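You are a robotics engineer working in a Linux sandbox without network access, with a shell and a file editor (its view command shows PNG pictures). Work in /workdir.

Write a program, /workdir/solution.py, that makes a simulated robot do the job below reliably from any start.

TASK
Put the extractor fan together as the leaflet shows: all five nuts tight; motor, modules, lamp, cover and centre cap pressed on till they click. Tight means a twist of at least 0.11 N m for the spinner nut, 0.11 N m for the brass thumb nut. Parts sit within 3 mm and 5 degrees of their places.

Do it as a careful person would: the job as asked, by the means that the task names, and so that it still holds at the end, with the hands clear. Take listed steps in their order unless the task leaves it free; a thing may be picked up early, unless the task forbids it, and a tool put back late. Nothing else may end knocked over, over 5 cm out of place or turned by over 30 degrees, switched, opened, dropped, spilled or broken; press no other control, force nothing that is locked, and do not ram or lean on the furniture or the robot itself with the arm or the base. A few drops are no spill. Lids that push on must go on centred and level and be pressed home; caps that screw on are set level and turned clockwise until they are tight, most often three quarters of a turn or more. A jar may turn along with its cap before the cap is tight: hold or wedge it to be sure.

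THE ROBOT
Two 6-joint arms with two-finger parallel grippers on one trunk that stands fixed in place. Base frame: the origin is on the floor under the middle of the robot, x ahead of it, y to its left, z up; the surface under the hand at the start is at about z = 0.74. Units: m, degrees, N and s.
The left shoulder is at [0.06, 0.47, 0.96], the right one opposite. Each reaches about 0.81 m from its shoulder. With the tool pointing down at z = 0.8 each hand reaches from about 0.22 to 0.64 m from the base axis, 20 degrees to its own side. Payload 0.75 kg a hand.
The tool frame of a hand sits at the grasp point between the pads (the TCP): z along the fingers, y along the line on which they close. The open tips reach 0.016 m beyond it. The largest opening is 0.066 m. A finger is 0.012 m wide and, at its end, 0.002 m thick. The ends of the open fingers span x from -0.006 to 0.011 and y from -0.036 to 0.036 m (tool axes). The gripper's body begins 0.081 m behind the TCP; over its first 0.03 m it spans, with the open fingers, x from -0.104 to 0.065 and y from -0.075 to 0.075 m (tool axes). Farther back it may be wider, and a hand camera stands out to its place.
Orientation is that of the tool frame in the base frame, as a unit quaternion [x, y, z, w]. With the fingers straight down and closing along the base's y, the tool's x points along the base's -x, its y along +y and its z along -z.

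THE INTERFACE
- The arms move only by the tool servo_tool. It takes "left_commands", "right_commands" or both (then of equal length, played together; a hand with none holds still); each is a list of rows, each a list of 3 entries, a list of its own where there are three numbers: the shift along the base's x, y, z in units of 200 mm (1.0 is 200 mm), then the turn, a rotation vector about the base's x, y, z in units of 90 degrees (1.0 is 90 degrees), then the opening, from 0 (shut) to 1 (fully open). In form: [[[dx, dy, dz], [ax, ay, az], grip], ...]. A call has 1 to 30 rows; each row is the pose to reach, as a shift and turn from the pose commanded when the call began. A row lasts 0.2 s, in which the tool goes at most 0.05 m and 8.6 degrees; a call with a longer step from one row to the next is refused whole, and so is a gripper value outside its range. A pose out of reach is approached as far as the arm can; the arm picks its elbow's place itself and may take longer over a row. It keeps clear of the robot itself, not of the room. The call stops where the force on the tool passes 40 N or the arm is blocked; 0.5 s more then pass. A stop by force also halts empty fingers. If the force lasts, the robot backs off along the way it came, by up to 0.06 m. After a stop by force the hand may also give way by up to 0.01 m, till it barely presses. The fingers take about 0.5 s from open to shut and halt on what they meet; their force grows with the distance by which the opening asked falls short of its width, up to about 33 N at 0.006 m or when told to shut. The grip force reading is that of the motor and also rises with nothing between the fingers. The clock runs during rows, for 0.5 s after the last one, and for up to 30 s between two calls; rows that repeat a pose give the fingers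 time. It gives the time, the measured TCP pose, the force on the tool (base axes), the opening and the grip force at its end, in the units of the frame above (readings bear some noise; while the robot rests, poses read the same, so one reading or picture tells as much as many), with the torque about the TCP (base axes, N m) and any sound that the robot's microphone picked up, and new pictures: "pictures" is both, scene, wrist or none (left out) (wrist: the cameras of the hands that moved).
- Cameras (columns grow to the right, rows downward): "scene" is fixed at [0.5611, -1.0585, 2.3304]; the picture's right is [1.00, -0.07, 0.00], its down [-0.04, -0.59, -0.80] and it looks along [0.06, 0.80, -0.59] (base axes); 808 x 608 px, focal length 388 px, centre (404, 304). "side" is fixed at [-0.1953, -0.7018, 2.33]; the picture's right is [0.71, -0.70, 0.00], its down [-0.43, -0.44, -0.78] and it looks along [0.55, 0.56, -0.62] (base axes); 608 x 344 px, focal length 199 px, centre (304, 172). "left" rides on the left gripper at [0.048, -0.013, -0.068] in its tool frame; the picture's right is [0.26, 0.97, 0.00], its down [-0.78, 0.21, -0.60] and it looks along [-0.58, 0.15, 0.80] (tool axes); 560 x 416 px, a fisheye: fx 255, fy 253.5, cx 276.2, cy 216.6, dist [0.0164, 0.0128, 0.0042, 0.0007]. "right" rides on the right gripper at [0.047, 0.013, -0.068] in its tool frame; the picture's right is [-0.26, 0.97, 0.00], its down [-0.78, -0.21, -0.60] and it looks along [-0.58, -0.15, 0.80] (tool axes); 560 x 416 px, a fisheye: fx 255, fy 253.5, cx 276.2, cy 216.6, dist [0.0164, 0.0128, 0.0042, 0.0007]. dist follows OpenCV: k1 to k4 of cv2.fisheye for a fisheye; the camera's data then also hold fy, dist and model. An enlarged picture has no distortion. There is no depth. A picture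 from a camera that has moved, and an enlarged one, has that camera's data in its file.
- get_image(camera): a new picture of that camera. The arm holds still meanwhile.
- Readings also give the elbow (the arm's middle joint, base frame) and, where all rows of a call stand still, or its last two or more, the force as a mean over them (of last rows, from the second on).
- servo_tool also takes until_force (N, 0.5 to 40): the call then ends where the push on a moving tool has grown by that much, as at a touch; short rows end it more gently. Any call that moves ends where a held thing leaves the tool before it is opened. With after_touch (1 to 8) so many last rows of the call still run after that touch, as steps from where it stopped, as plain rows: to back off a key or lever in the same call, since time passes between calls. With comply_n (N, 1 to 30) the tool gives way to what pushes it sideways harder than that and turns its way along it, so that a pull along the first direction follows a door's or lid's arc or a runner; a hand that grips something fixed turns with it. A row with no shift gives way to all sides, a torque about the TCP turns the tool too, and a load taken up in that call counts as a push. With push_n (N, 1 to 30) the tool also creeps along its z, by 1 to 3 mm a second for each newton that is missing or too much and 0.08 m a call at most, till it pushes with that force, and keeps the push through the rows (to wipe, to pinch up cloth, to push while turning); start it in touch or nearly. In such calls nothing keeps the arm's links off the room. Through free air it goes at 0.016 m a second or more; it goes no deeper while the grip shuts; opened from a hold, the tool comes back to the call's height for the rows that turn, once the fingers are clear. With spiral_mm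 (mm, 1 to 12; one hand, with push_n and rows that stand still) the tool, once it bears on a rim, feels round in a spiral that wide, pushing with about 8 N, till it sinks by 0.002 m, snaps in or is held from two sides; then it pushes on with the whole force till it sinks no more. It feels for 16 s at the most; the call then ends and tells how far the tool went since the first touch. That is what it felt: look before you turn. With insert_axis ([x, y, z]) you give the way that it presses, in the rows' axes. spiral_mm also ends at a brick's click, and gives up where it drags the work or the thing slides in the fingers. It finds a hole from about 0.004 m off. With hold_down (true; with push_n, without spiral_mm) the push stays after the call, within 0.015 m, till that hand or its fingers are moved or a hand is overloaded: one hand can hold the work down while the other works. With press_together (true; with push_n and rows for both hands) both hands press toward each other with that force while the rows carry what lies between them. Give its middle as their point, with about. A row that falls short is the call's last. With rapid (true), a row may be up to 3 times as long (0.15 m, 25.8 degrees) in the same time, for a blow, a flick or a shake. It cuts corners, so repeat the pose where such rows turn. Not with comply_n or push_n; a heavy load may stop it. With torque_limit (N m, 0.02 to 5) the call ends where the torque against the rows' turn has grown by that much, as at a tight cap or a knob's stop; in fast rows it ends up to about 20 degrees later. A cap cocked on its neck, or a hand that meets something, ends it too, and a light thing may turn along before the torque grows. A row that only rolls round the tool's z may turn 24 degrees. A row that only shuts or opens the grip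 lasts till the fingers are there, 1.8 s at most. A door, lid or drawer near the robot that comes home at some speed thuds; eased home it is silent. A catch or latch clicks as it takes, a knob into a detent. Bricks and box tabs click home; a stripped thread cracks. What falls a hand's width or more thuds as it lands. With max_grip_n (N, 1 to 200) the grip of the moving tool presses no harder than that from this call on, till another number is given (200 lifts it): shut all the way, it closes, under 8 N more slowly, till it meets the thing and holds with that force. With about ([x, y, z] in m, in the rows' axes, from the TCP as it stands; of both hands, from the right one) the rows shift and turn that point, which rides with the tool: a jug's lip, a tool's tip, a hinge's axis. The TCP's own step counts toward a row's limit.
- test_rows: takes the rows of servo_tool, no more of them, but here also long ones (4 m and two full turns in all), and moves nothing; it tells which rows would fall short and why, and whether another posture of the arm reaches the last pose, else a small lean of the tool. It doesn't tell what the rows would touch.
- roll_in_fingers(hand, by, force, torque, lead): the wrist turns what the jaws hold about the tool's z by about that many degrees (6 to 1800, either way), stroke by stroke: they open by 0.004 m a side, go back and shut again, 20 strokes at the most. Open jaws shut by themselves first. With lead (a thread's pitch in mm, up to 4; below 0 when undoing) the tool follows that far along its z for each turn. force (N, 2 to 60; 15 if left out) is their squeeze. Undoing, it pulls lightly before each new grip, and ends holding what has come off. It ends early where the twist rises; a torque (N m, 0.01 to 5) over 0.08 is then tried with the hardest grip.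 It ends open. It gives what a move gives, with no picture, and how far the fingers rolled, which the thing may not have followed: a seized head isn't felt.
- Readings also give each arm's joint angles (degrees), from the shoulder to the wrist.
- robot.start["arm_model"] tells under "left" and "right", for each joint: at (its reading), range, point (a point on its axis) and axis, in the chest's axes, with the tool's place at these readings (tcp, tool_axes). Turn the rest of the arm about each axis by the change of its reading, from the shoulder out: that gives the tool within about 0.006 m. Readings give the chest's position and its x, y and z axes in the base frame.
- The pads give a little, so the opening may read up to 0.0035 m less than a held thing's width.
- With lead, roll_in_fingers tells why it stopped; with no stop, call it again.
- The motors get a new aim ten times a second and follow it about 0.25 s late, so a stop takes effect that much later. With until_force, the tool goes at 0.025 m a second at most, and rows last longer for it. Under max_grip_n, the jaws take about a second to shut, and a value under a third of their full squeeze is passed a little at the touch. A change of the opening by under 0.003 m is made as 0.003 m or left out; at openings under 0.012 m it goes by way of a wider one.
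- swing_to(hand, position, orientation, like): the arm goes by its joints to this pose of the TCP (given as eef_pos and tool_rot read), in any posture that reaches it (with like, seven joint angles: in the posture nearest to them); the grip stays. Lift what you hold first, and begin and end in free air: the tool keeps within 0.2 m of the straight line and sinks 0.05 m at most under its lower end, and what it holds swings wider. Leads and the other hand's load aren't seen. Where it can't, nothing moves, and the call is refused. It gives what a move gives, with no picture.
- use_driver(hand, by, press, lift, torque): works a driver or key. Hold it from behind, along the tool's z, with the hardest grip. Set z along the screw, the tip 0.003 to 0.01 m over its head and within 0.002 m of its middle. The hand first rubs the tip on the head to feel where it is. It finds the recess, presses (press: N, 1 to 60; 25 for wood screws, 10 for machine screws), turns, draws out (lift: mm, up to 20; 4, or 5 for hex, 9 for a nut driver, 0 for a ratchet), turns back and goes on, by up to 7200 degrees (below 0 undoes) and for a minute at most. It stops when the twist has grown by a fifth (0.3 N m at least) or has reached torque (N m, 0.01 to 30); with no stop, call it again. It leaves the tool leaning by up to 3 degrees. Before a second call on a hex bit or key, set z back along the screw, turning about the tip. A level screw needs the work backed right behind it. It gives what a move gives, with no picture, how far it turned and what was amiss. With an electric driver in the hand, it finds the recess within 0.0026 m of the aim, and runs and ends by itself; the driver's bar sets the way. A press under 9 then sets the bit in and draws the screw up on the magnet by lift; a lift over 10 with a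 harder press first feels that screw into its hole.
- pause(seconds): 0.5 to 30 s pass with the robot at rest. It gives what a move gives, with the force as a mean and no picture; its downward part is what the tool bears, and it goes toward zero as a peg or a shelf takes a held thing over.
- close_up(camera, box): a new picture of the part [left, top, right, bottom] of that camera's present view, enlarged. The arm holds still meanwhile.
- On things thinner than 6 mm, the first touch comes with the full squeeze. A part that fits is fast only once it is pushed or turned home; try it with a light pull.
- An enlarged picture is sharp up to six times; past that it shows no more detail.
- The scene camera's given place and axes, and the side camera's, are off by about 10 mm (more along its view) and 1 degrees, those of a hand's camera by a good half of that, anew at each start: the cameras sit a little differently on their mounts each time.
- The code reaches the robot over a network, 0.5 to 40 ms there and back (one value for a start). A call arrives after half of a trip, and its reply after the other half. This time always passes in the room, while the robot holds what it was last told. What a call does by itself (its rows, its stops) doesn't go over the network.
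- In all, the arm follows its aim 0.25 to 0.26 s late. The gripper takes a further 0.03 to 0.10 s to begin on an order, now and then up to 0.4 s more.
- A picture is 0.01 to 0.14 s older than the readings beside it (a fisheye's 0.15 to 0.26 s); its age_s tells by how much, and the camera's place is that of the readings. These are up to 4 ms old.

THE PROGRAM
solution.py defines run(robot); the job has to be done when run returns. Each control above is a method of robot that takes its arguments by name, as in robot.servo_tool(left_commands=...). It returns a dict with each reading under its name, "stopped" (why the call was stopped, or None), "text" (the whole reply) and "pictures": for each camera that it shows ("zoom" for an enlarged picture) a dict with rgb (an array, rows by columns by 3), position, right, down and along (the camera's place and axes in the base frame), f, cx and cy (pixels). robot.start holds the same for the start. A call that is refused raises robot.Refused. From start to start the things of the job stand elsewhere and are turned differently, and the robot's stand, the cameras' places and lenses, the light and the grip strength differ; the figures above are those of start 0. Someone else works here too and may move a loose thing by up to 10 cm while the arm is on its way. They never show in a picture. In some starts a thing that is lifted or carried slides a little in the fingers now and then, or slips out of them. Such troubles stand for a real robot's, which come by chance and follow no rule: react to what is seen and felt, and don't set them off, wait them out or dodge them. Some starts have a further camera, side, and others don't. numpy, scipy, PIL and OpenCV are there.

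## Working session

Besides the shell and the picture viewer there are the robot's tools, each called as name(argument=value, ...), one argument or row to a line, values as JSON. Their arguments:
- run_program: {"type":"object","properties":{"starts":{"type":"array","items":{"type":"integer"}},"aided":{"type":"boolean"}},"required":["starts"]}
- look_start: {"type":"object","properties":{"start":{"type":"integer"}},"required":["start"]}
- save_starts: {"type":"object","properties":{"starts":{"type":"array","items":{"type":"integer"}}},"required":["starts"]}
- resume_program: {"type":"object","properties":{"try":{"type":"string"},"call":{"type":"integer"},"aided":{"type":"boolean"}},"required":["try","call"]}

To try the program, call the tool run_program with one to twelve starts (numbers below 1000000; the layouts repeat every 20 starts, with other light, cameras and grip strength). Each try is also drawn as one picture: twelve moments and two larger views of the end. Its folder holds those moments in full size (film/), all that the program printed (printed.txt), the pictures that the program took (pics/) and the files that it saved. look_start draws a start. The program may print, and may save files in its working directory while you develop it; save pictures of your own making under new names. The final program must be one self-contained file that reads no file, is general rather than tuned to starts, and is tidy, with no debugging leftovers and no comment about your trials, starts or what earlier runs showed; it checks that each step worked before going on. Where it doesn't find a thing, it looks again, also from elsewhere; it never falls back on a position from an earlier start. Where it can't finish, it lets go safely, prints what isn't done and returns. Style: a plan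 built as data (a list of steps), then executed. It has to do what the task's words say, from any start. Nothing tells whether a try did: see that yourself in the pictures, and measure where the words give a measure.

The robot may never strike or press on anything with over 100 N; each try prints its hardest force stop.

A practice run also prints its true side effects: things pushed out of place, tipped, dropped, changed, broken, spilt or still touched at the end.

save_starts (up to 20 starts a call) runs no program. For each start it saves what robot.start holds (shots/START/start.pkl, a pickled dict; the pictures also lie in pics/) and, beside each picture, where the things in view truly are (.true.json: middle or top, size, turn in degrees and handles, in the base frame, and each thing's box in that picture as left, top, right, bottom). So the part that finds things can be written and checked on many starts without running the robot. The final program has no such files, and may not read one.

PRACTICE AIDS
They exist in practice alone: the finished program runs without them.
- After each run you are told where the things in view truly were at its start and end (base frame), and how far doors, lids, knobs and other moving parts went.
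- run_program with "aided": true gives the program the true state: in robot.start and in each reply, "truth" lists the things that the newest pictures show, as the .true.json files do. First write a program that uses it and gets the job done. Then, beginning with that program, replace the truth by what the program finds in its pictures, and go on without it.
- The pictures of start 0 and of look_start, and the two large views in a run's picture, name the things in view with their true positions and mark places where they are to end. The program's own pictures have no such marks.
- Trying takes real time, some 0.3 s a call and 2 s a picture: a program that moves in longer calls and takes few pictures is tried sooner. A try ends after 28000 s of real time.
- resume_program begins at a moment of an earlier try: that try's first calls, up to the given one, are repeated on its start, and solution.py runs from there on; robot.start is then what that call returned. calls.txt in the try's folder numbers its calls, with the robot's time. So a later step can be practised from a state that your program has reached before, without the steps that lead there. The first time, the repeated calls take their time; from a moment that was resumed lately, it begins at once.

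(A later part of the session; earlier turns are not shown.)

run_program(
  starts=[110,101,105,106,107,108,112,115,117,130,114,118],
  aided=false,
)

```text
start 110: the program ran to its end; ended at 1339 s after 856 calls; force stops 0; side effects: none; picture: runs/057_start110/film.png
truly, at the start (base frame, m): fan housing middle [0.408, -0.056, 0.779], turned 174.0 degrees; impeller middle [0.383, 0.359, 0.761], turned -58.0 degrees; fan grille middle [0.547, 0.291, 0.761], turned -77.0 degrees; fan motor middle [0.371, 0.147, 0.78], turned -87.0 degrees; spinner nut middle [0.302, 0.098, 0.749], turned -97.0 degrees; timer module middle [0.328, -0.527, 0.751], turned -55.0 degrees; humidity sensor middle [0.39, -0.333, 0.764], turned 90.0 degrees; pilot lamp middle [0.514, -0.436, 0.761], turned 94.0 degrees; terminal cover middle [0.561, -0.373, 0.767], turned 105.0 degrees; brass thumb nut middle [0.332, 0.223, 0.755], turned -20.0 degrees; brass thumb nut middle [0.422, 0.237, 0.755], turned 131.0 degrees; brass thumb nut middle [0.468, -0.406, 0.755], turned -10.0 degrees; brass thumb nut middle [0.431, -0.391, 0.755], turned -89.0 degrees; brass centre cap middle [0.374, -0.235, 0.756], turned 146.0 degrees; fan fittings board middle [0.407, -0.369, 0.744], turned -90.0 degrees; fan parts board middle [0.423, 0.256, 0.744], turned -94.0 degrees
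truly, at the end (base frame, m): fan housing middle [0.324, -0.034, 0.779], turned -101.0 degrees; impeller middle [0.329, -0.006, 0.789], turned -113.0 degrees; fan grille middle [0.33, -0.005, 0.816], turned -101.0 degrees; fan motor middle [0.33, -0.004, 0.778], turned -115.0 degrees; spinner nut middle [0.33, -0.004, 0.81], turned -96.0 degrees; timer module middle [0.351, -0.116, 0.765], turned -101.0 degrees; humidity sensor middle [0.302, -0.107, 0.765], turned 79.0 degrees; pilot lamp middle [0.253, -0.097, 0.762], turned 155.0 degrees; terminal cover middle [0.329, -0.112, 0.768], turned -101.0 degrees; brass thumb nut middle [0.284, 0.064, 0.815], turned 62.0 degrees; brass thumb nut middle [0.398, 0.042, 0.815], turned 102.0 degrees; brass thumb nut middle [0.376, -0.072, 0.815], turned 14.0 degrees; brass thumb nut middle [0.262, -0.05, 0.815], turned -20.0 degrees; brass centre cap middle [0.33, -0.005, 0.83], turned 164.0 degrees; fan fittings board middle [0.407, -0.369, 0.744], turned -90.0 degrees; fan parts board middle [0.423, 0.26, 0.744], turned -95.0 degrees
END 1338.9

start 101: the program ran to its end; ended at 1204 s after 807 calls; force stops 0; side effects: none; picture: runs/057_start101/film.png
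truly, at the start (base frame, m): fan housing middle [0.419, -0.113, 0.779], turned 32.0 degrees; impeller middle [0.465, 0.184, 0.761], turned 58.0 degrees; fan grille middle [0.547, 0.339, 0.761], turned -3.0 degrees; fan motor middle [0.291, 0.211, 0.78], turned -81.0 degrees; spinner nut middle [0.39, 0.379, 0.758], turned 103.0 degrees; timer module middle [0.367, -0.504, 0.764], turned -173.0 degrees; humidity sensor middle [0.47, -0.445, 0.764], turned 123.0 degrees; pilot lamp middle [0.477, -0.359, 0.761], turned -156.0 degrees; terminal cover middle [0.543, -0.404, 0.767], turned 20.0 degrees; brass thumb nut middle [0.557, 0.126, 0.75], turned -66.0 degrees; brass thumb nut middle [0.311, 0.147, 0.755], turned -117.0 degrees; brass thumb nut middle [0.465, -0.52, 0.755], turned -113.0 degrees; brass thumb nut middle [0.292, -0.475, 0.755], turned 146.0 degrees; brass centre cap middle [0.372, -0.314, 0.756], turned -166.0 degrees; fan fittings board middle [0.422, -0.414, 0.744], turned -86.0 degrees; fan parts board middle [0.398, 0.258, 0.744], turned -90.0 degrees
truly, at the end (base frame, m): fan housing middle [0.324, -0.064, 0.779], turned -99.0 degrees; impeller middle [0.33, -0.033, 0.789], turned 20.0 degrees; fan grille middle [0.328, -0.035, 0.816], turned -99.0 degrees; fan motor middle [0.329, -0.034, 0.778], turned -106.0 degrees; spinner nut middle [0.329, -0.034, 0.81], turned 101.0 degrees; timer module middle [0.354, -0.145, 0.765], turned -99.0 degrees; humidity sensor middle [0.305, -0.138, 0.765], turned 172.0 degrees; pilot lamp middle [0.255, -0.13, 0.762], turned -105.0 degrees; terminal cover middle [0.333, -0.142, 0.768], turned 81.0 degrees; brass thumb nut middle [0.28, 0.032, 0.815], turned 30.0 degrees; brass thumb nut middle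 [0.395, 0.015, 0.815], turned -139.0 degrees; brass thumb nut middle [0.377, -0.1, 0.815], turned 43.0 degrees; brass thumb nut middle [0.263, -0.083, 0.815], turned -87.0 degrees; brass centre cap middle [0.328, -0.035, 0.83], turned -129.0 degrees; fan fittings board middle [0.422, -0.414, 0.744], turned -86.0 degrees; fan parts board middle [0.398, 0.258, 0.744], turned -90.0 degrees
END 1203.6

start 105: the program ran to its end; ended at 1141 s after 762 calls; force stops 0; side effects: none; picture: runs/057_start105/film.png
truly, at the start (base frame, m): fan housing middle [0.432, -0.011, 0.779], turned -93.0 degrees; impeller middle [0.338, 0.331, 0.761], turned 51.0 degrees; fan grille middle [0.556, 0.401, 0.761], turned 148.0 degrees; fan motor middle [0.306, 0.229, 0.78], turned -139.0 degrees; spinner nut middle [0.422, 0.291, 0.758], turned 99.0 degrees; timer module middle [0.529, -0.403, 0.764], turned 12.0 degrees; humidity sensor middle [0.492, -0.199, 0.764], turned 152.0 degrees; pilot lamp middle [0.373, -0.413, 0.761], turned -166.0 degrees; terminal cover middle [0.427, -0.447, 0.767], turned -175.0 degrees; brass thumb nut middle [0.324, 0.448, 0.755], turned 148.0 degrees; brass thumb nut middle [0.416, 0.184, 0.755], turned 120.0 degrees; brass thumb nut middle [0.429, -0.207, 0.755], turned -93.0 degrees; brass centre cap middle [0.316, -0.427, 0.756], turned 107.0 degrees; fan fittings board middle [0.417, -0.329, 0.744], turned -92.0 degrees; fan leaflet middle [0.712, -0.035, 0.873], turned -91.0 degrees; fan parts board middle [0.416, 0.317, 0.744], turned -97.0 degrees
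truly, at the end (base frame, m): fan housing middle [0.318, -0.017, 0.779], turned -94.0 degrees; impeller middle [0.321, 0.014, 0.789], turned 25.0 degrees; fan grille middle [0.32, 0.013, 0.816], turned 87.0 degrees; fan motor middle [0.32, 0.013, 0.778], turned -166.0 degrees; spinner nut middle [0.32, 0.013, 0.81], turned -165.0 degrees; humidity sensor middle [0.305, -0.092, 0.765], turned 176.0 degrees; pilot lamp middle [0.255, -0.089, 0.762], turned -112.0 degrees; terminal cover middle [0.333, -0.094, 0.768], turned -94.0 degrees; brass thumb nut middle [0.266, 0.075, 0.815], turned 147.0 degrees; brass thumb nut middle [0.382, 0.067, 0.815], turned 105.0 degrees; brass thumb nut middle [0.374, -0.049, 0.815], turned -96.0 degrees; brass thumb nut middle [0.258, -0.041, 0.815], turned 36.0 degrees; brass centre cap middle [0.32, 0.013, 0.83], turned 163.0 degrees; fan fittings board middle [0.417, -0.329, 0.744], turned -92.0 degrees; fan parts board middle [0.416, 0.317, 0.744], turned -97.0 degrees
END 1141.0

start 106: the program ran to its end; ended at 1211 s after 796 calls; force stops 0; side effects: none; picture: runs/057_start106/film.png
truly, at the start (base frame, m): fan housing middle [0.441, -0.007, 0.779], turned -56.0 degrees; impeller middle [0.351, 0.366, 0.761], turned -97.0 degrees; fan grille middle [0.497, 0.34, 0.761], turned -97.0 degrees; fan motor middle [0.305, 0.214, 0.78], turned 40.0 degrees; spinner nut middle [0.48, 0.448, 0.749], turned 143.0 degrees; timer module middle [0.334, -0.288, 0.764], turned 149.0 degrees; humidity sensor middle [0.365, -0.491, 0.751], turned -2.0 degrees; pilot lamp middle [0.434, -0.174, 0.752], turned 10.0 degrees; terminal cover middle [0.513, -0.357, 0.767], turned -43.0 degrees; brass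 thumb nut middle [0.41, 0.242, 0.755], turned -1.0 degrees; brass thumb nut middle [0.374, 0.25, 0.755], turned -10.0 degrees; brass thumb nut middle [0.366, -0.386, 0.755], turned -27.0 degrees; brass thumb nut middle [0.388, -0.277, 0.755], turned 86.0 degrees; brass centre cap middle [0.4, -0.33, 0.756], turned 74.0 degrees; fan fittings board middle [0.418, -0.327, 0.744], turned -90.0 degrees; fan parts board middle [0.424, 0.304, 0.744], turned -97.0 degrees
truly, at the end (base frame, m): fan housing middle [0.329, -0.042, 0.779], turned -83.0 degrees; impeller middle [0.324, -0.013, 0.789], turned -137.0 degrees; fan grille middle [0.324, -0.013, 0.816], turned -173.0 degrees; fan motor middle [0.325, -0.012, 0.778], turned 17.0 degrees; spinner nut middle [0.325, -0.012, 0.81], turned -70.0 degrees; timer module middle [0.38, -0.112, 0.765], turned 97.0 degrees; humidity sensor middle [0.33, -0.118, 0.765], turned 97.0 degrees; pilot lamp middle [0.28, -0.124, 0.762], turned 33.0 degrees; terminal cover middle [0.358, -0.115, 0.768], turned -83.0 degrees; brass thumb nut middle [0.26, 0.039, 0.815], turned 13.0 degrees; brass thumb nut middle [0.375, 0.053, 0.815], turned -41.0 degrees; brass thumb nut middle [0.39, -0.062, 0.815], turned -17.0 degrees; brass thumb nut middle [0.274, -0.076, 0.815], turned -54.0 degrees; brass centre cap middle [0.324, -0.013, 0.83], turned 113.0 degrees; fan fittings board middle [0.418, -0.327, 0.744], turned -90.0 degrees; fan parts board middle [0.424, 0.304, 0.744], turned -97.0 degrees
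END 1211.2

start 107: the program ran to its end; ended at 1220 s after 827 calls; force stops 0; side effects: none; picture: runs/057_start107/film.png
truly, at the start (base frame, m): fan housing middle [0.412, -0.016, 0.779], turned 144.0 degrees; impeller middle [0.353, 0.45, 0.761], turned 97.0 degrees; fan grille middle [0.548, 0.349, 0.761], turned 15.0 degrees; fan motor middle [0.31, 0.234, 0.78], turned -123.0 degrees; spinner nut middle [0.46, 0.238, 0.758], turned -3.0 degrees; timer module middle [0.581, -0.293, 0.764], turned 145.0 degrees; humidity sensor middle [0.404, -0.239, 0.764], turned 10.0 degrees; pilot lamp middle [0.457, -0.302, 0.761], turned 95.0 degrees; terminal cover middle [0.381, -0.386, 0.767], turned 161.0 degrees; brass thumb nut middle [0.32, 0.33, 0.755], turned -26.0 degrees; brass thumb nut middle [0.425, 0.355, 0.755], turned 65.0 degrees; brass thumb nut middle [0.446, -0.377, 0.755], turned -68.0 degrees; brass thumb nut middle [0.456, -0.464, 0.75], turned 70.0 degrees; brass centre cap middle [0.56, -0.199, 0.756], turned -95.0 degrees; fan parts board middle [0.429, 0.337, 0.744], turned -100.0 degrees; fan fittings board middle [0.429, -0.315, 0.744], turned -98.0 degrees
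truly, at the end (base frame, m): fan housing middle [0.321, -0.016, 0.779], turned -94.0 degrees; impeller middle [0.324, 0.015, 0.789], turned 37.0 degrees; fan grille middle [0.324, 0.014, 0.816], turned -4.0 degrees; fan motor middle [0.324, 0.014, 0.778], turned -143.0 degrees; spinner nut middle [0.324, 0.014, 0.81], turned 95.0 degrees; timer module middle [0.357, -0.094, 0.765], turned 85.0 degrees; humidity sensor middle [0.308, -0.091, 0.765], turned 86.0 degrees; pilot lamp middle [0.258, -0.087, 0.762], turned 135.0 degrees; terminal cover middle [0.335, -0.093, 0.768], turned -94.0 degrees; brass thumb nut middle [0.386, 0.068, 0.815], turned -60.0 degrees; brass thumb nut middle [0.27, 0.077, 0.815], turned 34.0 degrees; brass thumb nut middle [0.261, -0.039, 0.815], turned 35.0 degrees; brass thumb nut middle [0.377, -0.048, 0.815], turned -152.0 degrees; brass centre cap middle [0.324, 0.014, 0.83], turned -69.0 degrees; fan parts board middle [0.429, 0.337, 0.744], turned -100.0 degrees; fan fittings board middle [0.429, -0.315, 0.744], turned -98.0 degrees
terminal cover: the terminal cover did not go in; trying again
END 1219.9

start 108: the program ran to its end; ended at 1482 s after 1014 calls; force stops 3, the hardest at 40 N; side effects: none; picture: runs/057_start108/film.png
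truly, at the start (base frame, m): fan housing middle [0.464, 0.066, 0.779], turned 26.0 degrees; impeller middle [0.324, 0.452, 0.761], turned 88.0 degrees; fan grille middle [0.483, 0.551, 0.761], turned -151.0 degrees; fan motor middle [0.327, 0.362, 0.78], turned 173.0 degrees; spinner nut middle [0.585, 0.312, 0.753], turned -10.0 degrees; timer module middle [0.382, -0.219, 0.764], turned 28.0 degrees; humidity sensor middle [0.36, -0.278, 0.764], turned 117.0 degrees; pilot lamp middle [0.269, -0.169, 0.761], turned 98.0 degrees; terminal cover middle [0.396, -0.368, 0.765], turned 118.0 degrees; brass thumb nut middle [0.441, 0.361, 0.755], turned -50.0 degrees; brass thumb nut middle [0.545, 0.305, 0.755], turned -159.0 degrees; brass thumb nut middle [0.553, -0.122, 0.755], turned -140.0 degrees; brass centre cap middle [0.591, -0.229, 0.747], turned -58.0 degrees; fan fittings board middle [0.411, -0.216, 0.744], turned -89.0 degrees; fan parts board middle [0.42, 0.409, 0.744], turned -88.0 degrees; fan leaflet middle [0.726, 0.167, 0.873], turned -91.0 degrees
truly, at the end (base frame, m): fan housing middle [0.339, 0.127, 0.779], turned -119.0 degrees; impeller middle [0.355, 0.154, 0.789], turned 42.0 degrees; fan grille middle [0.354, 0.152, 0.816], turned 151.0 degrees; fan motor middle [0.354, 0.153, 0.778], turned 150.0 degrees; spinner nut middle [0.354, 0.153, 0.81], turned -47.0 degrees; timer module middle [0.339, 0.04, 0.766], turned 62.0 degrees; humidity sensor middle [0.295, 0.065, 0.765], turned -119.0 degrees; pilot lamp middle [0.252, 0.089, 0.762], turned 60.0 degrees; terminal cover middle [0.32, 0.051, 0.768], turned 61.0 degrees; brass thumb nut middle [0.376, 0.074, 0.815], turned -105.0 degrees; brass thumb nut middle [0.433, 0.176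, 0.815], turned -166.0 degrees; brass thumb nut middle [0.331, 0.232, 0.815], turned -28.0 degrees; brass thumb nut middle [0.275, 0.131, 0.815], turned -48.0 degrees; brass centre cap middle [0.354, 0.152, 0.83], turned 30.0 degrees; fan parts board middle [0.42, 0.409, 0.744], turned -88.0 degrees; fan fittings board middle [0.411, -0.216, 0.744], turned -89.0 degrees
terminal cover: the right hand stopped: stopped in row 2 (right hand): the force on the tool passed its limit at 40 N (the readings are from after the stop); the commanded pose is now the measured one; trying again
grille: the left hand stopped: stopped in row 5 (left hand): the held thing left the tool; the commanded pose is now the measured one; trying again
END 1481.6

start 112: the program ran to its end; ended at 1313 s after 889 calls; force stops 0; side effects: none; picture: runs/057_start112/film.png
truly, at the start (base frame, m): fan housing middle [0.437, -0.012, 0.779], turned -113.0 degrees; impeller middle [0.359, 0.343, 0.761], turned 157.0 degrees; fan grille middle [0.573, 0.365, 0.761], turned -28.0 degrees; fan motor middle [0.36, 0.23, 0.78], turned 15.0 degrees; spinner nut middle [0.311, 0.179, 0.758], turned -71.0 degrees; timer module middle [0.484, -0.198, 0.764], turned -59.0 degrees; humidity sensor middle [0.531, -0.255, 0.764], turned 33.0 degrees; pilot lamp middle [0.494, -0.452, 0.761], turned 133.0 degrees; terminal cover middle [0.329, -0.303, 0.767], turned 170.0 degrees; brass thumb nut middle [0.528, 0.158, 0.755], turned 149.0 degrees; brass thumb nut middle [0.391, 0.435, 0.755], turned 78.0 degrees; brass thumb nut middle [0.568, -0.211, 0.755], turned 63.0 degrees; brass thumb nut middle [0.383, -0.208, 0.755], turned -2.0 degrees; brass centre cap middle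 [0.387, -0.46, 0.752], turned 82.0 degrees; fan parts board middle [0.426, 0.297, 0.744], turned -96.0 degrees; fan fittings board middle [0.428, -0.318, 0.744], turned -93.0 degrees
truly, at the end (base frame, m): fan housing middle [0.347, -0.055, 0.779], turned -96.0 degrees; impeller middle [0.35, -0.023, 0.789], turned 107.0 degrees; fan grille middle [0.351, -0.025, 0.816], turned -96.0 degrees; fan motor middle [0.351, -0.025, 0.778], turned -7.0 degrees; spinner nut middle [0.351, -0.025, 0.81], turned 13.0 degrees; timer module middle [0.381, -0.135, 0.765], turned -96.0 degrees; humidity sensor middle [0.332, -0.13, 0.765], turned 84.0 degrees; pilot lamp middle [0.282, -0.124, 0.762], turned -173.0 degrees; terminal cover middle [0.359, -0.133, 0.768], turned -96.0 degrees; brass thumb nut middle [0.414, 0.027, 0.815], turned 132.0 degrees; brass thumb nut middle [0.299, 0.039, 0.815], turned 59.0 degrees; brass thumb nut middle [0.287, -0.077, 0.815], turned 72.0 degrees; brass thumb nut middle [0.402, -0.089, 0.815], turned 98.0 degrees; brass centre cap middle [0.351, -0.025, 0.83], turned -175.0 degrees; fan fittings board middle [0.428, -0.318, 0.744], turned -93.0 degrees; fan parts board middle [0.426, 0.297, 0.744], turned -96.0 degrees
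END 1312.6

start 115: the program ran to its end; ended at 1317 s after 868 calls; force stops 1, the hardest at 40 N; side effects: none; picture: runs/057_start115/film.png
truly, at the start (base frame, m): fan housing middle [0.425, -0.103, 0.779], turned 97.0 degrees; impeller middle [0.348, 0.237, 0.761], turned -85.0 degrees; fan grille middle [0.496, 0.309, 0.761], turned 132.0 degrees; fan motor middle [0.338, 0.134, 0.78], turned -88.0 degrees; spinner nut middle [0.486, 0.062, 0.758], turned -66.0 degrees; timer module middle [0.29, -0.471, 0.764], turned 78.0 degrees; humidity sensor middle [0.481, -0.357, 0.764], turned -21.0 degrees; pilot lamp middle [0.27, -0.509, 0.761], turned 4.0 degrees; terminal cover middle [0.375, -0.537, 0.767], turned 168.0 degrees; brass thumb nut middle [0.313, 0.325, 0.75], turned 179.0 degrees; brass thumb nut middle [0.56, 0.195, 0.755], turned -82.0 degrees; brass thumb nut middle [0.53, -0.289, 0.755], turned -28.0 degrees; brass thumb nut middle [0.59, -0.292, 0.746], turned 169.0 degrees; brass centre cap middle [0.446, -0.435, 0.756], turned -28.0 degrees; fan fittings board middle [0.421, -0.418, 0.744], turned -93.0 degrees; fan parts board middle [0.433, 0.191, 0.744], turned -85.0 degrees
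truly, at the end (base frame, m): fan housing middle [0.322, -0.083, 0.779], turned -92.0 degrees; impeller middle [0.325, -0.052, 0.789], turned 17.0 degrees; fan grille middle [0.324, -0.053, 0.816], turned 88.0 degrees; fan motor middle [0.323, -0.053, 0.778], turned -110.0 degrees; spinner nut middle [0.323, -0.053, 0.81], turned -96.0 degrees; timer module middle [0.362, -0.16, 0.765], turned 88.0 degrees; humidity sensor middle [0.312, -0.158, 0.765], turned -2.0 degrees; pilot lamp middle [0.262, -0.157, 0.762], turned -44.0 degrees; terminal cover middle [0.34, -0.159, 0.768], turned -92.0 degrees; brass thumb nut middle [0.383, 0.003, 0.815], turned -165.0 degrees; brass thumb nut middle [0.267, 0.007, 0.815], turned -83.0 degrees; brass thumb nut middle [0.263, -0.109, 0.815], turned -179.0 degrees; brass thumb nut middle [0.379, -0.113, 0.815], turned 169.0 degrees; brass centre cap middle [0.324, -0.053, 0.83], turned 13.0 degrees; fan fittings board middle [0.421, -0.418, 0.744], turned -93.0 degrees; fan parts board middle [0.433, 0.194, 0.744], turned -85.0 degrees
motor: the left hand stopped: stopped in row 1 (left hand): the force on the tool passed its limit at 40 N (the readings are from after the stop); the commanded pose is now the measured one; trying again
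END 1316.9

start 117: the program ran to its end; ended at 1492 s after 967 calls; force stops 0; side effects: none; picture: runs/057_start117/film.png
truly, at the start (base frame, m): fan housing middle [0.413, 0.119, 0.779], turned -101.0 degrees; impeller middle [0.326, 0.523, 0.761], turned -122.0 degrees; fan grille middle [0.499, 0.464, 0.761], turned -68.0 degrees; fan motor middle [0.274, 0.333, 0.78], turned -47.0 degrees; spinner nut middle [0.343, 0.32, 0.758], turned -60.0 degrees; timer module middle [0.292, -0.108, 0.764], turned 18.0 degrees; humidity sensor middle [0.327, -0.208, 0.764], turned 121.0 degrees; pilot lamp middle [0.502, -0.148, 0.761], turned 149.0 degrees; terminal cover middle [0.408, -0.355, 0.767], turned 61.0 degrees; brass thumb nut middle [0.387, 0.356, 0.755], turned -9.0 degrees; brass thumb nut middle [0.482, 0.341, 0.755], turned -130.0 degrees; brass thumb nut middle [0.416, -0.076, 0.75], turned 36.0 degrees; brass centre cap middle [0.36, -0.141, 0.756], turned -149.0 degrees; fan fittings board middle [0.373, -0.222, 0.744], turned -88.0 degrees; fan parts board middle [0.362, 0.423, 0.744], turned -93.0 degrees; fan leaflet middle [0.709, 0.127, 0.873], turned -78.0 degrees
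truly, at the end (base frame, m): fan housing middle [0.323, 0.027, 0.779], turned -4.0 degrees; impeller middle [0.293, 0.028, 0.789], turned -119.0 degrees; fan grille middle [0.293, 0.03, 0.816], turned -94.0 degrees; fan motor middle [0.294, 0.029, 0.778], turned -8.0 degrees; spinner nut middle [0.294, 0.029, 0.81], turned 100.0 degrees; timer module middle [0.402, 0.064, 0.765], turned -4.0 degrees; humidity sensor middle [0.399, 0.014, 0.765], turned -4.0 degrees; pilot lamp middle [0.395, -0.036, 0.762], turned -111.0 degrees; terminal cover middle [0.401, 0.042, 0.768], turned 176.0 degrees; brass thumb nut middle [0.355, 0.083, 0.815], turned 45.0 degrees; brass thumb nut middle [0.24, 0.091, 0.815], turned -117.0 degrees; brass thumb nut middle [0.232, -0.024, 0.815], turned 112.0 degrees; brass thumb nut middle [0.347, -0.032, 0.815], turned -22.0 degrees; brass centre cap middle [0.293, 0.03, 0.83], turned -138.0 degrees; fan parts board middle [0.362, 0.423, 0.744], turned -93.0 degrees; fan fittings board middle [0.373, -0.222, 0.744], turned -88.0 degrees
END 1492.3

start 130: the program ran to its end; ended at 1275 s after 839 calls; force stops 0; side effects: none; picture: runs/057_start130/film.png
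truly, at the start (base frame, m): fan housing middle [0.408, -0.056, 0.779], turned 174.0 degrees; impeller middle [0.383, 0.359, 0.761], turned -58.0 degrees; fan grille middle [0.547, 0.291, 0.761], turned -77.0 degrees; fan motor middle [0.371, 0.147, 0.78], turned -87.0 degrees; spinner nut middle [0.302, 0.098, 0.749], turned -97.0 degrees; timer module middle [0.328, -0.527, 0.751], turned -55.0 degrees; humidity sensor middle [0.39, -0.333, 0.764], turned 90.0 degrees; pilot lamp middle [0.514, -0.436, 0.761], turned 94.0 degrees; terminal cover middle [0.561, -0.373, 0.767], turned 105.0 degrees; brass thumb nut middle [0.332, 0.223, 0.755], turned -20.0 degrees; brass thumb nut middle [0.422, 0.237, 0.755], turned 131.0 degrees; brass thumb nut middle [0.468, -0.406, 0.755], turned -10.0 degrees; brass thumb nut middle [0.431, -0.391, 0.755], turned -89.0 degrees; brass centre cap middle [0.374, -0.235, 0.756], turned 146.0 degrees; fan parts board middle [0.423, 0.256, 0.744], turned -94.0 degrees; fan fittings board middle [0.407, -0.369, 0.744], turned -90.0 degrees
truly, at the end (base frame, m): fan housing middle [0.325, -0.025, 0.779], turned -92.0 degrees; impeller middle [0.326, 0.004, 0.789], turned -108.0 degrees; fan grille middle [0.325, 0.005, 0.816], turned -91.0 degrees; fan motor middle [0.326, 0.005, 0.778], turned -109.0 degrees; spinner nut middle [0.326, 0.005, 0.81], turned -127.0 degrees; humidity sensor middle [0.314, -0.101, 0.765], turned 89.0 degrees; pilot lamp middle [0.265, -0.099, 0.762], turned 147.0 degrees; terminal cover middle [0.342, -0.101, 0.768], turned 88.0 degrees; brass thumb nut middle [0.385, 0.061, 0.815], turned 81.0 degrees; brass thumb nut middle [0.269, 0.065, 0.815], turned 134.0 degrees; brass thumb nut middle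 [0.382, -0.055, 0.815], turned 17.0 degrees; brass thumb nut middle [0.266, -0.051, 0.815], turned 154.0 degrees; brass centre cap middle [0.325, 0.005, 0.83], turned 173.0 degrees; fan fittings board middle [0.407, -0.369, 0.744], turned -90.0 degrees; fan parts board middle [0.423, 0.255, 0.744], turned -94.0 degrees
END 1274.7

start 114: the program ran to its end; ended at 1330 s after 887 calls; force stops 0; side effects: none; picture: runs/057_start114/film.png
truly, at the start (base frame, m): fan housing middle [0.476, -0.044, 0.779], turned 87.0 degrees; impeller middle [0.317, 0.353, 0.761], turned -48.0 degrees; fan grille middle [0.576, 0.358, 0.76], turned -6.0 degrees; fan motor middle [0.441, 0.246, 0.78], turned -104.0 degrees; spinner nut middle [0.589, 0.194, 0.758], turned 172.0 degrees; timer module middle [0.518, -0.49, 0.751], turned -63.0 degrees; humidity sensor middle [0.39, -0.212, 0.764], turned -174.0 degrees; pilot lamp middle [0.426, -0.166, 0.747], turned -179.0 degrees; terminal cover middle [0.587, -0.364, 0.766], turned 103.0 degrees; brass thumb nut middle [0.41, 0.183, 0.755], turned -161.0 degrees; brass thumb nut middle [0.339, 0.224, 0.755], turned -114.0 degrees; brass thumb nut middle [0.325, -0.432, 0.755], turned -173.0 degrees; brass thumb nut middle [0.507, -0.274, 0.755], turned 47.0 degrees; brass centre cap middle [0.441, -0.358, 0.756], turned -64.0 degrees; fan parts board middle [0.424, 0.273, 0.744], turned -79.0 degrees; fan fittings board middle [0.428, -0.323, 0.744], turned -90.0 degrees
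truly, at the end (base frame, m): fan housing middle [0.324, -0.035, 0.779], turned -93.0 degrees; impeller middle [0.325, -0.006, 0.789], turned -104.0 degrees; fan grille middle [0.325, -0.006, 0.816], turned -93.0 degrees; fan motor middle [0.325, -0.005, 0.778], turned -152.0 degrees; spinner nut middle [0.325, -0.005, 0.81], turned -65.0 degrees; timer module middle [0.363, -0.113, 0.765], turned 87.0 degrees; humidity sensor middle [0.313, -0.11, 0.765], turned 178.0 degrees; pilot lamp middle [0.263, -0.108, 0.762], turned 41.0 degrees; terminal cover middle [0.341, -0.112, 0.768], turned -92.0 degrees; brass thumb nut middle [0.386, 0.05, 0.815], turned 168.0 degrees; brass thumb nut middle [0.27, 0.056, 0.815], turned -70.0 degrees; brass thumb nut middle [0.265, -0.06, 0.815], turned -81.0 degrees; brass thumb nut middle [0.381, -0.065, 0.815], turned 169.0 degrees; brass centre cap middle [0.325, -0.006, 0.83], turned -22.0 degrees; fan fittings board middle [0.428, -0.323, 0.744], turned -90.0 degrees; fan parts board middle [0.425, 0.275, 0.744], turned -79.0 degrees
END 1329.8

start 118: the program ran to its end; ended at 1411 s after 949 calls; force stops 0; side effects: none; picture: runs/057_start118/film.png
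truly, at the start (base frame, m): fan housing middle [0.427, 0.021, 0.779], turned 159.0 degrees; impeller middle [0.419, 0.207, 0.758], turned -80.0 degrees; fan grille middle [0.506, 0.419, 0.761], turned 77.0 degrees; fan motor middle [0.561, 0.21, 0.776], turned -170.0 degrees; spinner nut middle [0.299, 0.491, 0.758], turned 51.0 degrees; timer module middle [0.387, -0.185, 0.764], turned 158.0 degrees; humidity sensor middle [0.353, -0.309, 0.764], turned -125.0 degrees; pilot lamp middle [0.467, -0.418, 0.761], turned 102.0 degrees; terminal cover middle [0.504, -0.294, 0.767], turned -56.0 degrees; brass thumb nut middle [0.329, 0.259, 0.755], turned 20.0 degrees; brass thumb nut middle [0.365, 0.431, 0.755], turned -136.0 degrees; brass thumb nut middle [0.593, -0.188, 0.75], turned -98.0 degrees; brass thumb nut middle [0.401, -0.281, 0.755], turned 23.0 degrees; brass centre cap middle [0.353, -0.41, 0.756], turned -129.0 degrees; fan fittings board middle [0.425, -0.29, 0.744], turned -91.0 degrees; fan parts board middle [0.424, 0.36, 0.744], turned -90.0 degrees
truly, at the end (base frame, m): fan housing middle [0.304, -0.004, 0.779], turned -99.0 degrees; impeller middle [0.308, 0.024, 0.789], turned -110.0 degrees; fan grille middle [0.309, 0.025, 0.816], turned -9.0 degrees; fan motor middle [0.308, 0.025, 0.778], turned 69.0 degrees; spinner nut middle [0.308, 0.025, 0.81], turned -142.0 degrees; timer module middle [0.333, -0.086, 0.765], turned -99.0 degrees; humidity sensor middle [0.284, -0.078, 0.765], turned -99.0 degrees; pilot lamp middle [0.235, -0.07, 0.762], turned 155.0 degrees; terminal cover middle [0.312, -0.082, 0.768], turned -99.0 degrees; brass thumb nut middle [0.26, 0.092, 0.815], turned 47.0 degrees; brass thumb nut middle [0.375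, 0.074, 0.815], turned 173.0 degrees; brass thumb nut middle [0.357, -0.041, 0.815], turned -67.0 degrees; brass thumb nut middle [0.242, -0.023, 0.815], turned -116.0 degrees; brass centre cap middle [0.309, 0.025, 0.83], turned -76.0 degrees; fan parts board middle [0.424, 0.36, 0.744], turned -90.0 degrees; fan fittings board middle [0.425, -0.29, 0.744], turned -91.0 degrees
END 1411.2
```

```bash
cd /workdir; cat dev/h.py | head -130; ls runs/057_start108 | head -30; cat runs/057_start108/printed.txt | cut -c1-250
```

```text
# ---- dev harness
import pickle, time, sys, io, traceback
np.set_printoptions(precision=1, suppress=True, linewidth=220)
RESUME=globals().get('RESUME')
G=dict(link=None,t0=time.time(),ov=0)
LOG=open('log.txt','w',buffering=1); _print=print
def log(*a): _print('%4d %4.0f'%(G['link'].count,G['link'].readings['clock']) if G['link'] and hasattr(G['link'],'count') else '',*a,file=LOG)
def print(*a):
    log('##',*a)
    if not str(a[0]).startswith('done'):
        _print(*a); G['tr']=G.get('tr',0)+1
        if G['tr']>GL.get('PATIENCE',5): raise Abort
class Abort(Exception): pass
def overlay(view,items,tag):
    im=view.rgb.copy()
    for shape,pose in items:
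        for p in view.edges(shape,pose)[1]: cv2.circle(im,tuple(int(c) for c in np.rint(p*16)),14,(255,0,255),-1,cv2.LINE_AA,4)
    cv2.imwrite('ov_%04d_%s.jpg'%(G['link'].count,tag),im[...,::-1])
def wrap(owner,name,after=None,before=None):
    f=getattr(owner,name) if not isinstance(owner,dict) else owner[name]
    def g(*a,**k):
        c=before(*a,**k) if before else None
        r=f(*a,**k)
        if after: after(r,c,*a,**k)
        return r
    if isinstance(owner,dict): owner[name]=g
    else: setattr(owner,name,g)
def pv(p): return '%s L%.0f h%.0f'%(p[:3,3],lean(p)/DEG,heading(p)/DEG)
def _call(r,c,s,name,**k):
    s.count=getattr(s,'count',0)+1; G['link']=s
    if s.count>1700: raise Abort
    if r.get('heard') or r.get('stopped'): log('   >',name,r.get('heard') or '',r.get('stopped') or '')
    if 'spiral_mm' in k: log('   spiral',[l for l in r['text'].split('\n') if not l.startswith(('left_','right_','chest','clock','left joints','right joints','stops so'))])
wrap(Link,'call',_call)
def _look(v,c,arm,*a):
    G['view']=v; pickle.dump(dict(f=v.focal,cx=v.centre[0]+.5,cy=v.centre[1]+.5,pose=v.pose,tool=arm.tool(),width=round(arm.width()),neutral=v.neutral,png=cv2.imencode('.png',v.rgb)[1]),open('v_%04d.pkl'%G['link'].count,'wb'))
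wrap(Arm,'look',_look)
GL=globals()
def _rh(m,c,view,shape,pose,*a):
    d=to_vector(inverse(pose)@m.pose); log('  housing %.2f'%m.score,d[:3],d[3:]/DEG); G['hm']=(shape,m.pose)
wrap(GL,'refind_housing',_rh)
wrap(GL,'search_housing',lambda m,c,*a:log('  search housing %.2f'%m.score,pv(m.pose)))
wrap(GL,'search_flat',lambda m,c,*a:log('  flat %.2f'%m.score,pv(m.pose)))
wrap(GL,'sight_fingers',lambda m,c,*a:log('  fingers',m and '%.2f'%m.score))
wrap(GL,'calibrate',lambda r,c,arm,f,h,*a:len(h)>5 and log('  cal',pv(r[0]),r[1]))
wrap(GL,'twirl',lambda m,c,v,k,o:(G.update(tw=m),log('  twirl %.2f > %.2f by %.1f'%(o.score,m.score,heading(inverse(o.pose)@m.pose)/DEG))))
wrap(GL,'examine',lambda m,c,*a:G.update(ex=m))
wrap(GL,'rate',lambda m,c,*a:G.setdefault('rates',[]).append(m))
def _assign(sc,c,s,*a): log('  scores',' '.join('%s %.2f'%(p.kind.name[:5],v) for p,v in sc.items()))
wrap(Bench,'_assign',_assign)
def _fp(r,c,s):
    for p in c: log('  part',p.kind.name,'LOST' if p.lost else pv(p.pose))
wrap(Bench,'find_parts',_fp,lambda s:[p for p in s.parts if p.lost])
def _ml(r,c,s,arm,p):
    m=G['ex']; o=[x.score for x in G['rates'] if x.pose[:3,2]@m.pose[:3,2]<.5]
    log('  loose',p.kind.name,'%.2f (other way %.2f)'%(m.score,max(o,default=0)),pv(m.pose),'moved',p.kind.middle(m.pose)-p.kind.middle(c)); overlay(G['view'],[(p.kind.shape,m.pose)],'loose')
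wrap(Bench,'measure_loose',_ml,lambda s,arm,p:(G.update(rates=[]),p.pose)[1])
def _mh(r,c,s,arm):
    p,h=arm.load; v=G['view']; d=to_vector(h@inverse(c)); v.screens.pop(); m=fit([v],p.kind.shape,arm.tool()@h,.3)
    log('  held %.2f'%m.score,h[:3,3],'L%.1f'%(lean(DOWN@h)/DEG),'slid',p.kind.middle(h)-p.kind.middle(c),d[3:]/DEG,'w %.1f'%arm.width()); overlay(v,[(p.kind.shape,arm.tool()@h),G['hm']],'held')
wrap(Bench,'measure_held',_mh,lambda s,arm:arm.load[1])
def _ms(r,c,s,arm,p,reach):
    if not G['rates']: return log('  seated: no housing')
    m=G['tw'] if p.kind is GRILLE else max(G['rates'],key=lambda m:m.score); log('  seated %.2f'%m.score,pv(inverse(s.housing@p.seat)@m.pose)); overlay(G['view'],[(p.kind.shape,m.pose)],'seated')
wrap(Bench,'measure_seated',_ms,lambda *a:G.update(rates=[]))
wrap(Fitter,'_plan_hold',lambda h,c,s,p,f,n:log('  hold NONE') if h is None else log('  hold',h.arm.name,'pitch %.0f lean %.0f'%(lean(DOWN@inverse(p.pose)@h.tool)/DEG,lean(DOWN@h.tool)/DEG),'w',h.width,'relay '+pv(h.relay) if h.relay is not None else '','%.1fs'%(time.time()-c)),lambda *a:time.time())
wrap(Bench,'doubt',lambda r,c,s,p:log('  DOUBT',p.kind.name,pv(p.pose)))
wrap(Fitter,'_drag',lambda r,c,s,arm,hold,w,way:log('  dragged',arm.name,pv(way[0]),'->',pv(way[-1]),'got',pv(s.housing),'hold',hold[:3,3],'pitch %.0f'%(lean(DOWN@hold)/DEG)))
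wrap(GL,'grab',lambda r,c,arm,goal,w:log('  grab miss',miss(arm,goal,PAD)[:3],'w %.1f'%arm.width()))
wrap(GL,'settle',lambda r,c,arm,goal,tip,*a:log('   settle',r,miss(arm,goal,tip)[:3],'F',arm.push(),'n',G['link'].count-c),lambda *a:G['link'].count)
wrap(GL,'descend',lambda r,c,arm,goal,tip,f,s:log('   descend',miss(arm,goal,tip)[:3],'F %.1f/%.1f'%(arm.push(),f),'n',G['link'].count-c),lambda *a:G['link'].count)
wrap(Fitter,'_insert',lambda r,c,s,arm,f,seat:log('  inserted',pv(inverse(s.housing@seat)@arm.tool()@arm.load[1])))
wrap(Fitter,'_press',lambda r,c,s,arm:log('  press',s.link.clicked,'F',arm.push(),'moved',arm.tool()[:3,3]-c),lambda s,arm:arm.tool()[:3,3])
def _roll(r,c,arm,angle,step=None,torque=None):
    if torque: f=G['fitting']; log('   roll',r,'%.0f'%(arm.joints()[5]/DEG),(inverse(G['fitter'].housing@f.seat)@arm.tool()@move(z=FINGERTIP+f.kind.tips))[:3,3],'F',arm.push(),'M',arm.reading('moment')[2],'w %.1f'%arm.width())
wrap(Fitter,'_twist',lambda r,c,arm,*a:_roll(r,c,arm,*a)); Fitter._twist=staticmethod(Fitter._twist)
wrap(GL,'centre',lambda r,c,arm,goal,t:G['link'].count>c[0] and log('   centre',c[1],'->',miss(arm,goal,PAD)[:3],'n',G['link'].count-c[0]),lambda arm,goal,t:(G['link'].count,miss(arm,goal,PAD)[:3]))
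NAMED={id(v):k for k,v in GL.items() if isinstance(v,(Kind,Shape))}; NAMED.update({id(f):i for i,(n,f) in enumerate(FITTINGS)})
class Pk(pickle.Pickler):
    def persistent_id(s,o): return NAMED.get(id(o)) if isinstance(o,(Kind,Shape,Fitting)) else None
class Up(pickle.Unpickler):
    def persistent_load(s,i): return FITTINGS[i][1] if isinstance(i,int) else GL[i]
def state_of(f):
    idx=f.parts.index
    return dict(f={k:v for k,v in f.__dict__.items() if k not in('link','arms','parts')},parts=[p.__dict__ for p in f.parts],arms=[{**a.__dict__,'link':None,'load':a.load and (idx(a.load[0]),a.load[1])} for a in f.arms],link={k:v for k,v in f.link.__dict__.items() if k!='robot'}|{'readings':{k:v for k,v in f.link.readings.items() if k!='pictures'}})
def restore(path,robot):
    D=Up(open(path,'rb')).load(); f=Fitter.__new__(Fitter); f.__dict__.update(D['f']); f.link=Link.__new__(Link); f.link.__dict__.update(D['link']); f.link.robot=robot; f.parts=[Part(**p) for p in D['parts']]; f.arms=[]
    for d in D['arms']:
        a=Arm.__new__(Arm); a.__dict__.update(d); a.link=f.link; a.load=a.load and (f.parts[a.load[0]],a.load[1]); f.arms.append(a)
    G['link']=f.link; G['fitter']=f; return f
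def stepper(i,name,action):
    def go(f,*a):
        G['fitter']=f; G['fitting']=a[0] if a else None
        if G.get('step')!=i: Pk(open('state%d.pkl'%i,'wb')).dump(state_of(f))
        G['step']=i; log('== %d %s (real %.0f s, cpu %.0f)'%(i,name,time.time()-G['t0'],time.process_time())); getattr(f,action.__name__)(*a)
    return go
PLAN=[(n,stepper(i,n,a),x) for i,(n,a,x) in enumerate(PLAN)]
def run(robot):
    try:
        if RESUME: carry_out(restore('/workdir/runs/%s/state%d.pkl'%RESUME[:2],robot),PLAN[RESUME[1]:RESUME[2]])
        else: carry_out(Fitter(robot,[f for _,f in FITTINGS]),PLAN[:GL.get('LAST')])
    except Abort: log('ABORT'); _print('ABORT')
    except Exception: log(traceback.format_exc()); raise
    log('END real %.0f'%(time.time()-G['t0'])); _print('END',G['link'].readings['clock'])
def _det(r,c,s,name,**k):
    if 'out of reach' in r.get('text',''): log('   TEXT',[l for l in r['text'].split('\n') if 'reach' in l or 'joint' in l])
    if GL.get('DETAIL') and G.get('fitting') and getattr(G['fitting'],'thread',None):
        f=G['fitting']
        for arm in G['fitter'].arms:
            P=inverse(G['fitter'].housing@f.seat); T=move(z=FINGERTIP+f.kind.tips); p=(P@arm.tool()@T)[:3,3]
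            if length(p)<40: log('      .',name[:5],p,'aim',(P@arm.tool(arm.aim-arm.sag)@T)[:3,3],'L%.1f'%(lean(DOWN@arm.tool())/DEG),'roll %.0f'%(arm.joints()[5]/DEG),'w %.1f'%arm.width(),'F',np.array(arm.reading('wrist_force')),'M %.2f'%arm.reading('moment')[2],'sag',arm.sag/DEG)
wrap(Link,'call',_det)
calls.txt
film
film.png
log.txt
ov_0085_loose.jpg
ov_0111_loose.jpg
ov_0119_held.jpg
ov_0144_loose.jpg
ov_0151_held.jpg
ov_0177_seated.jpg
ov_0179_loose.jpg
ov_0184_loose.jpg
ov_0190_held.jpg
ov_0272_seated.jpg
ov_0275_loose.jpg
ov_0277_loose.jpg
ov_0279_loose.jpg
ov_0286_held.jpg
ov_0308_loose.jpg
ov_0318_held.jpg
ov_0337_loose.jpg
ov_0346_held.jpg
ov_0371_loose.jpg
ov_0378_held.jpg
ov_0416_held.jpg
ov_0440_loose.jpg
ov_0453_loose.jpg
ov_0459_held.jpg
ov_0477_seated.jpg
ov_0480_loose.jpg
terminal cover: the right hand stopped: stopped in row 2 (right hand): the force on the tool passed its limit at 40 N (the readings are from after the stop); the commanded pose is now the measured one; trying again
grille: the left hand stopped: stopped in row 5 (left hand): the held thing left the tool; the commanded pose is now the measured one; trying again
END 1481.6
```

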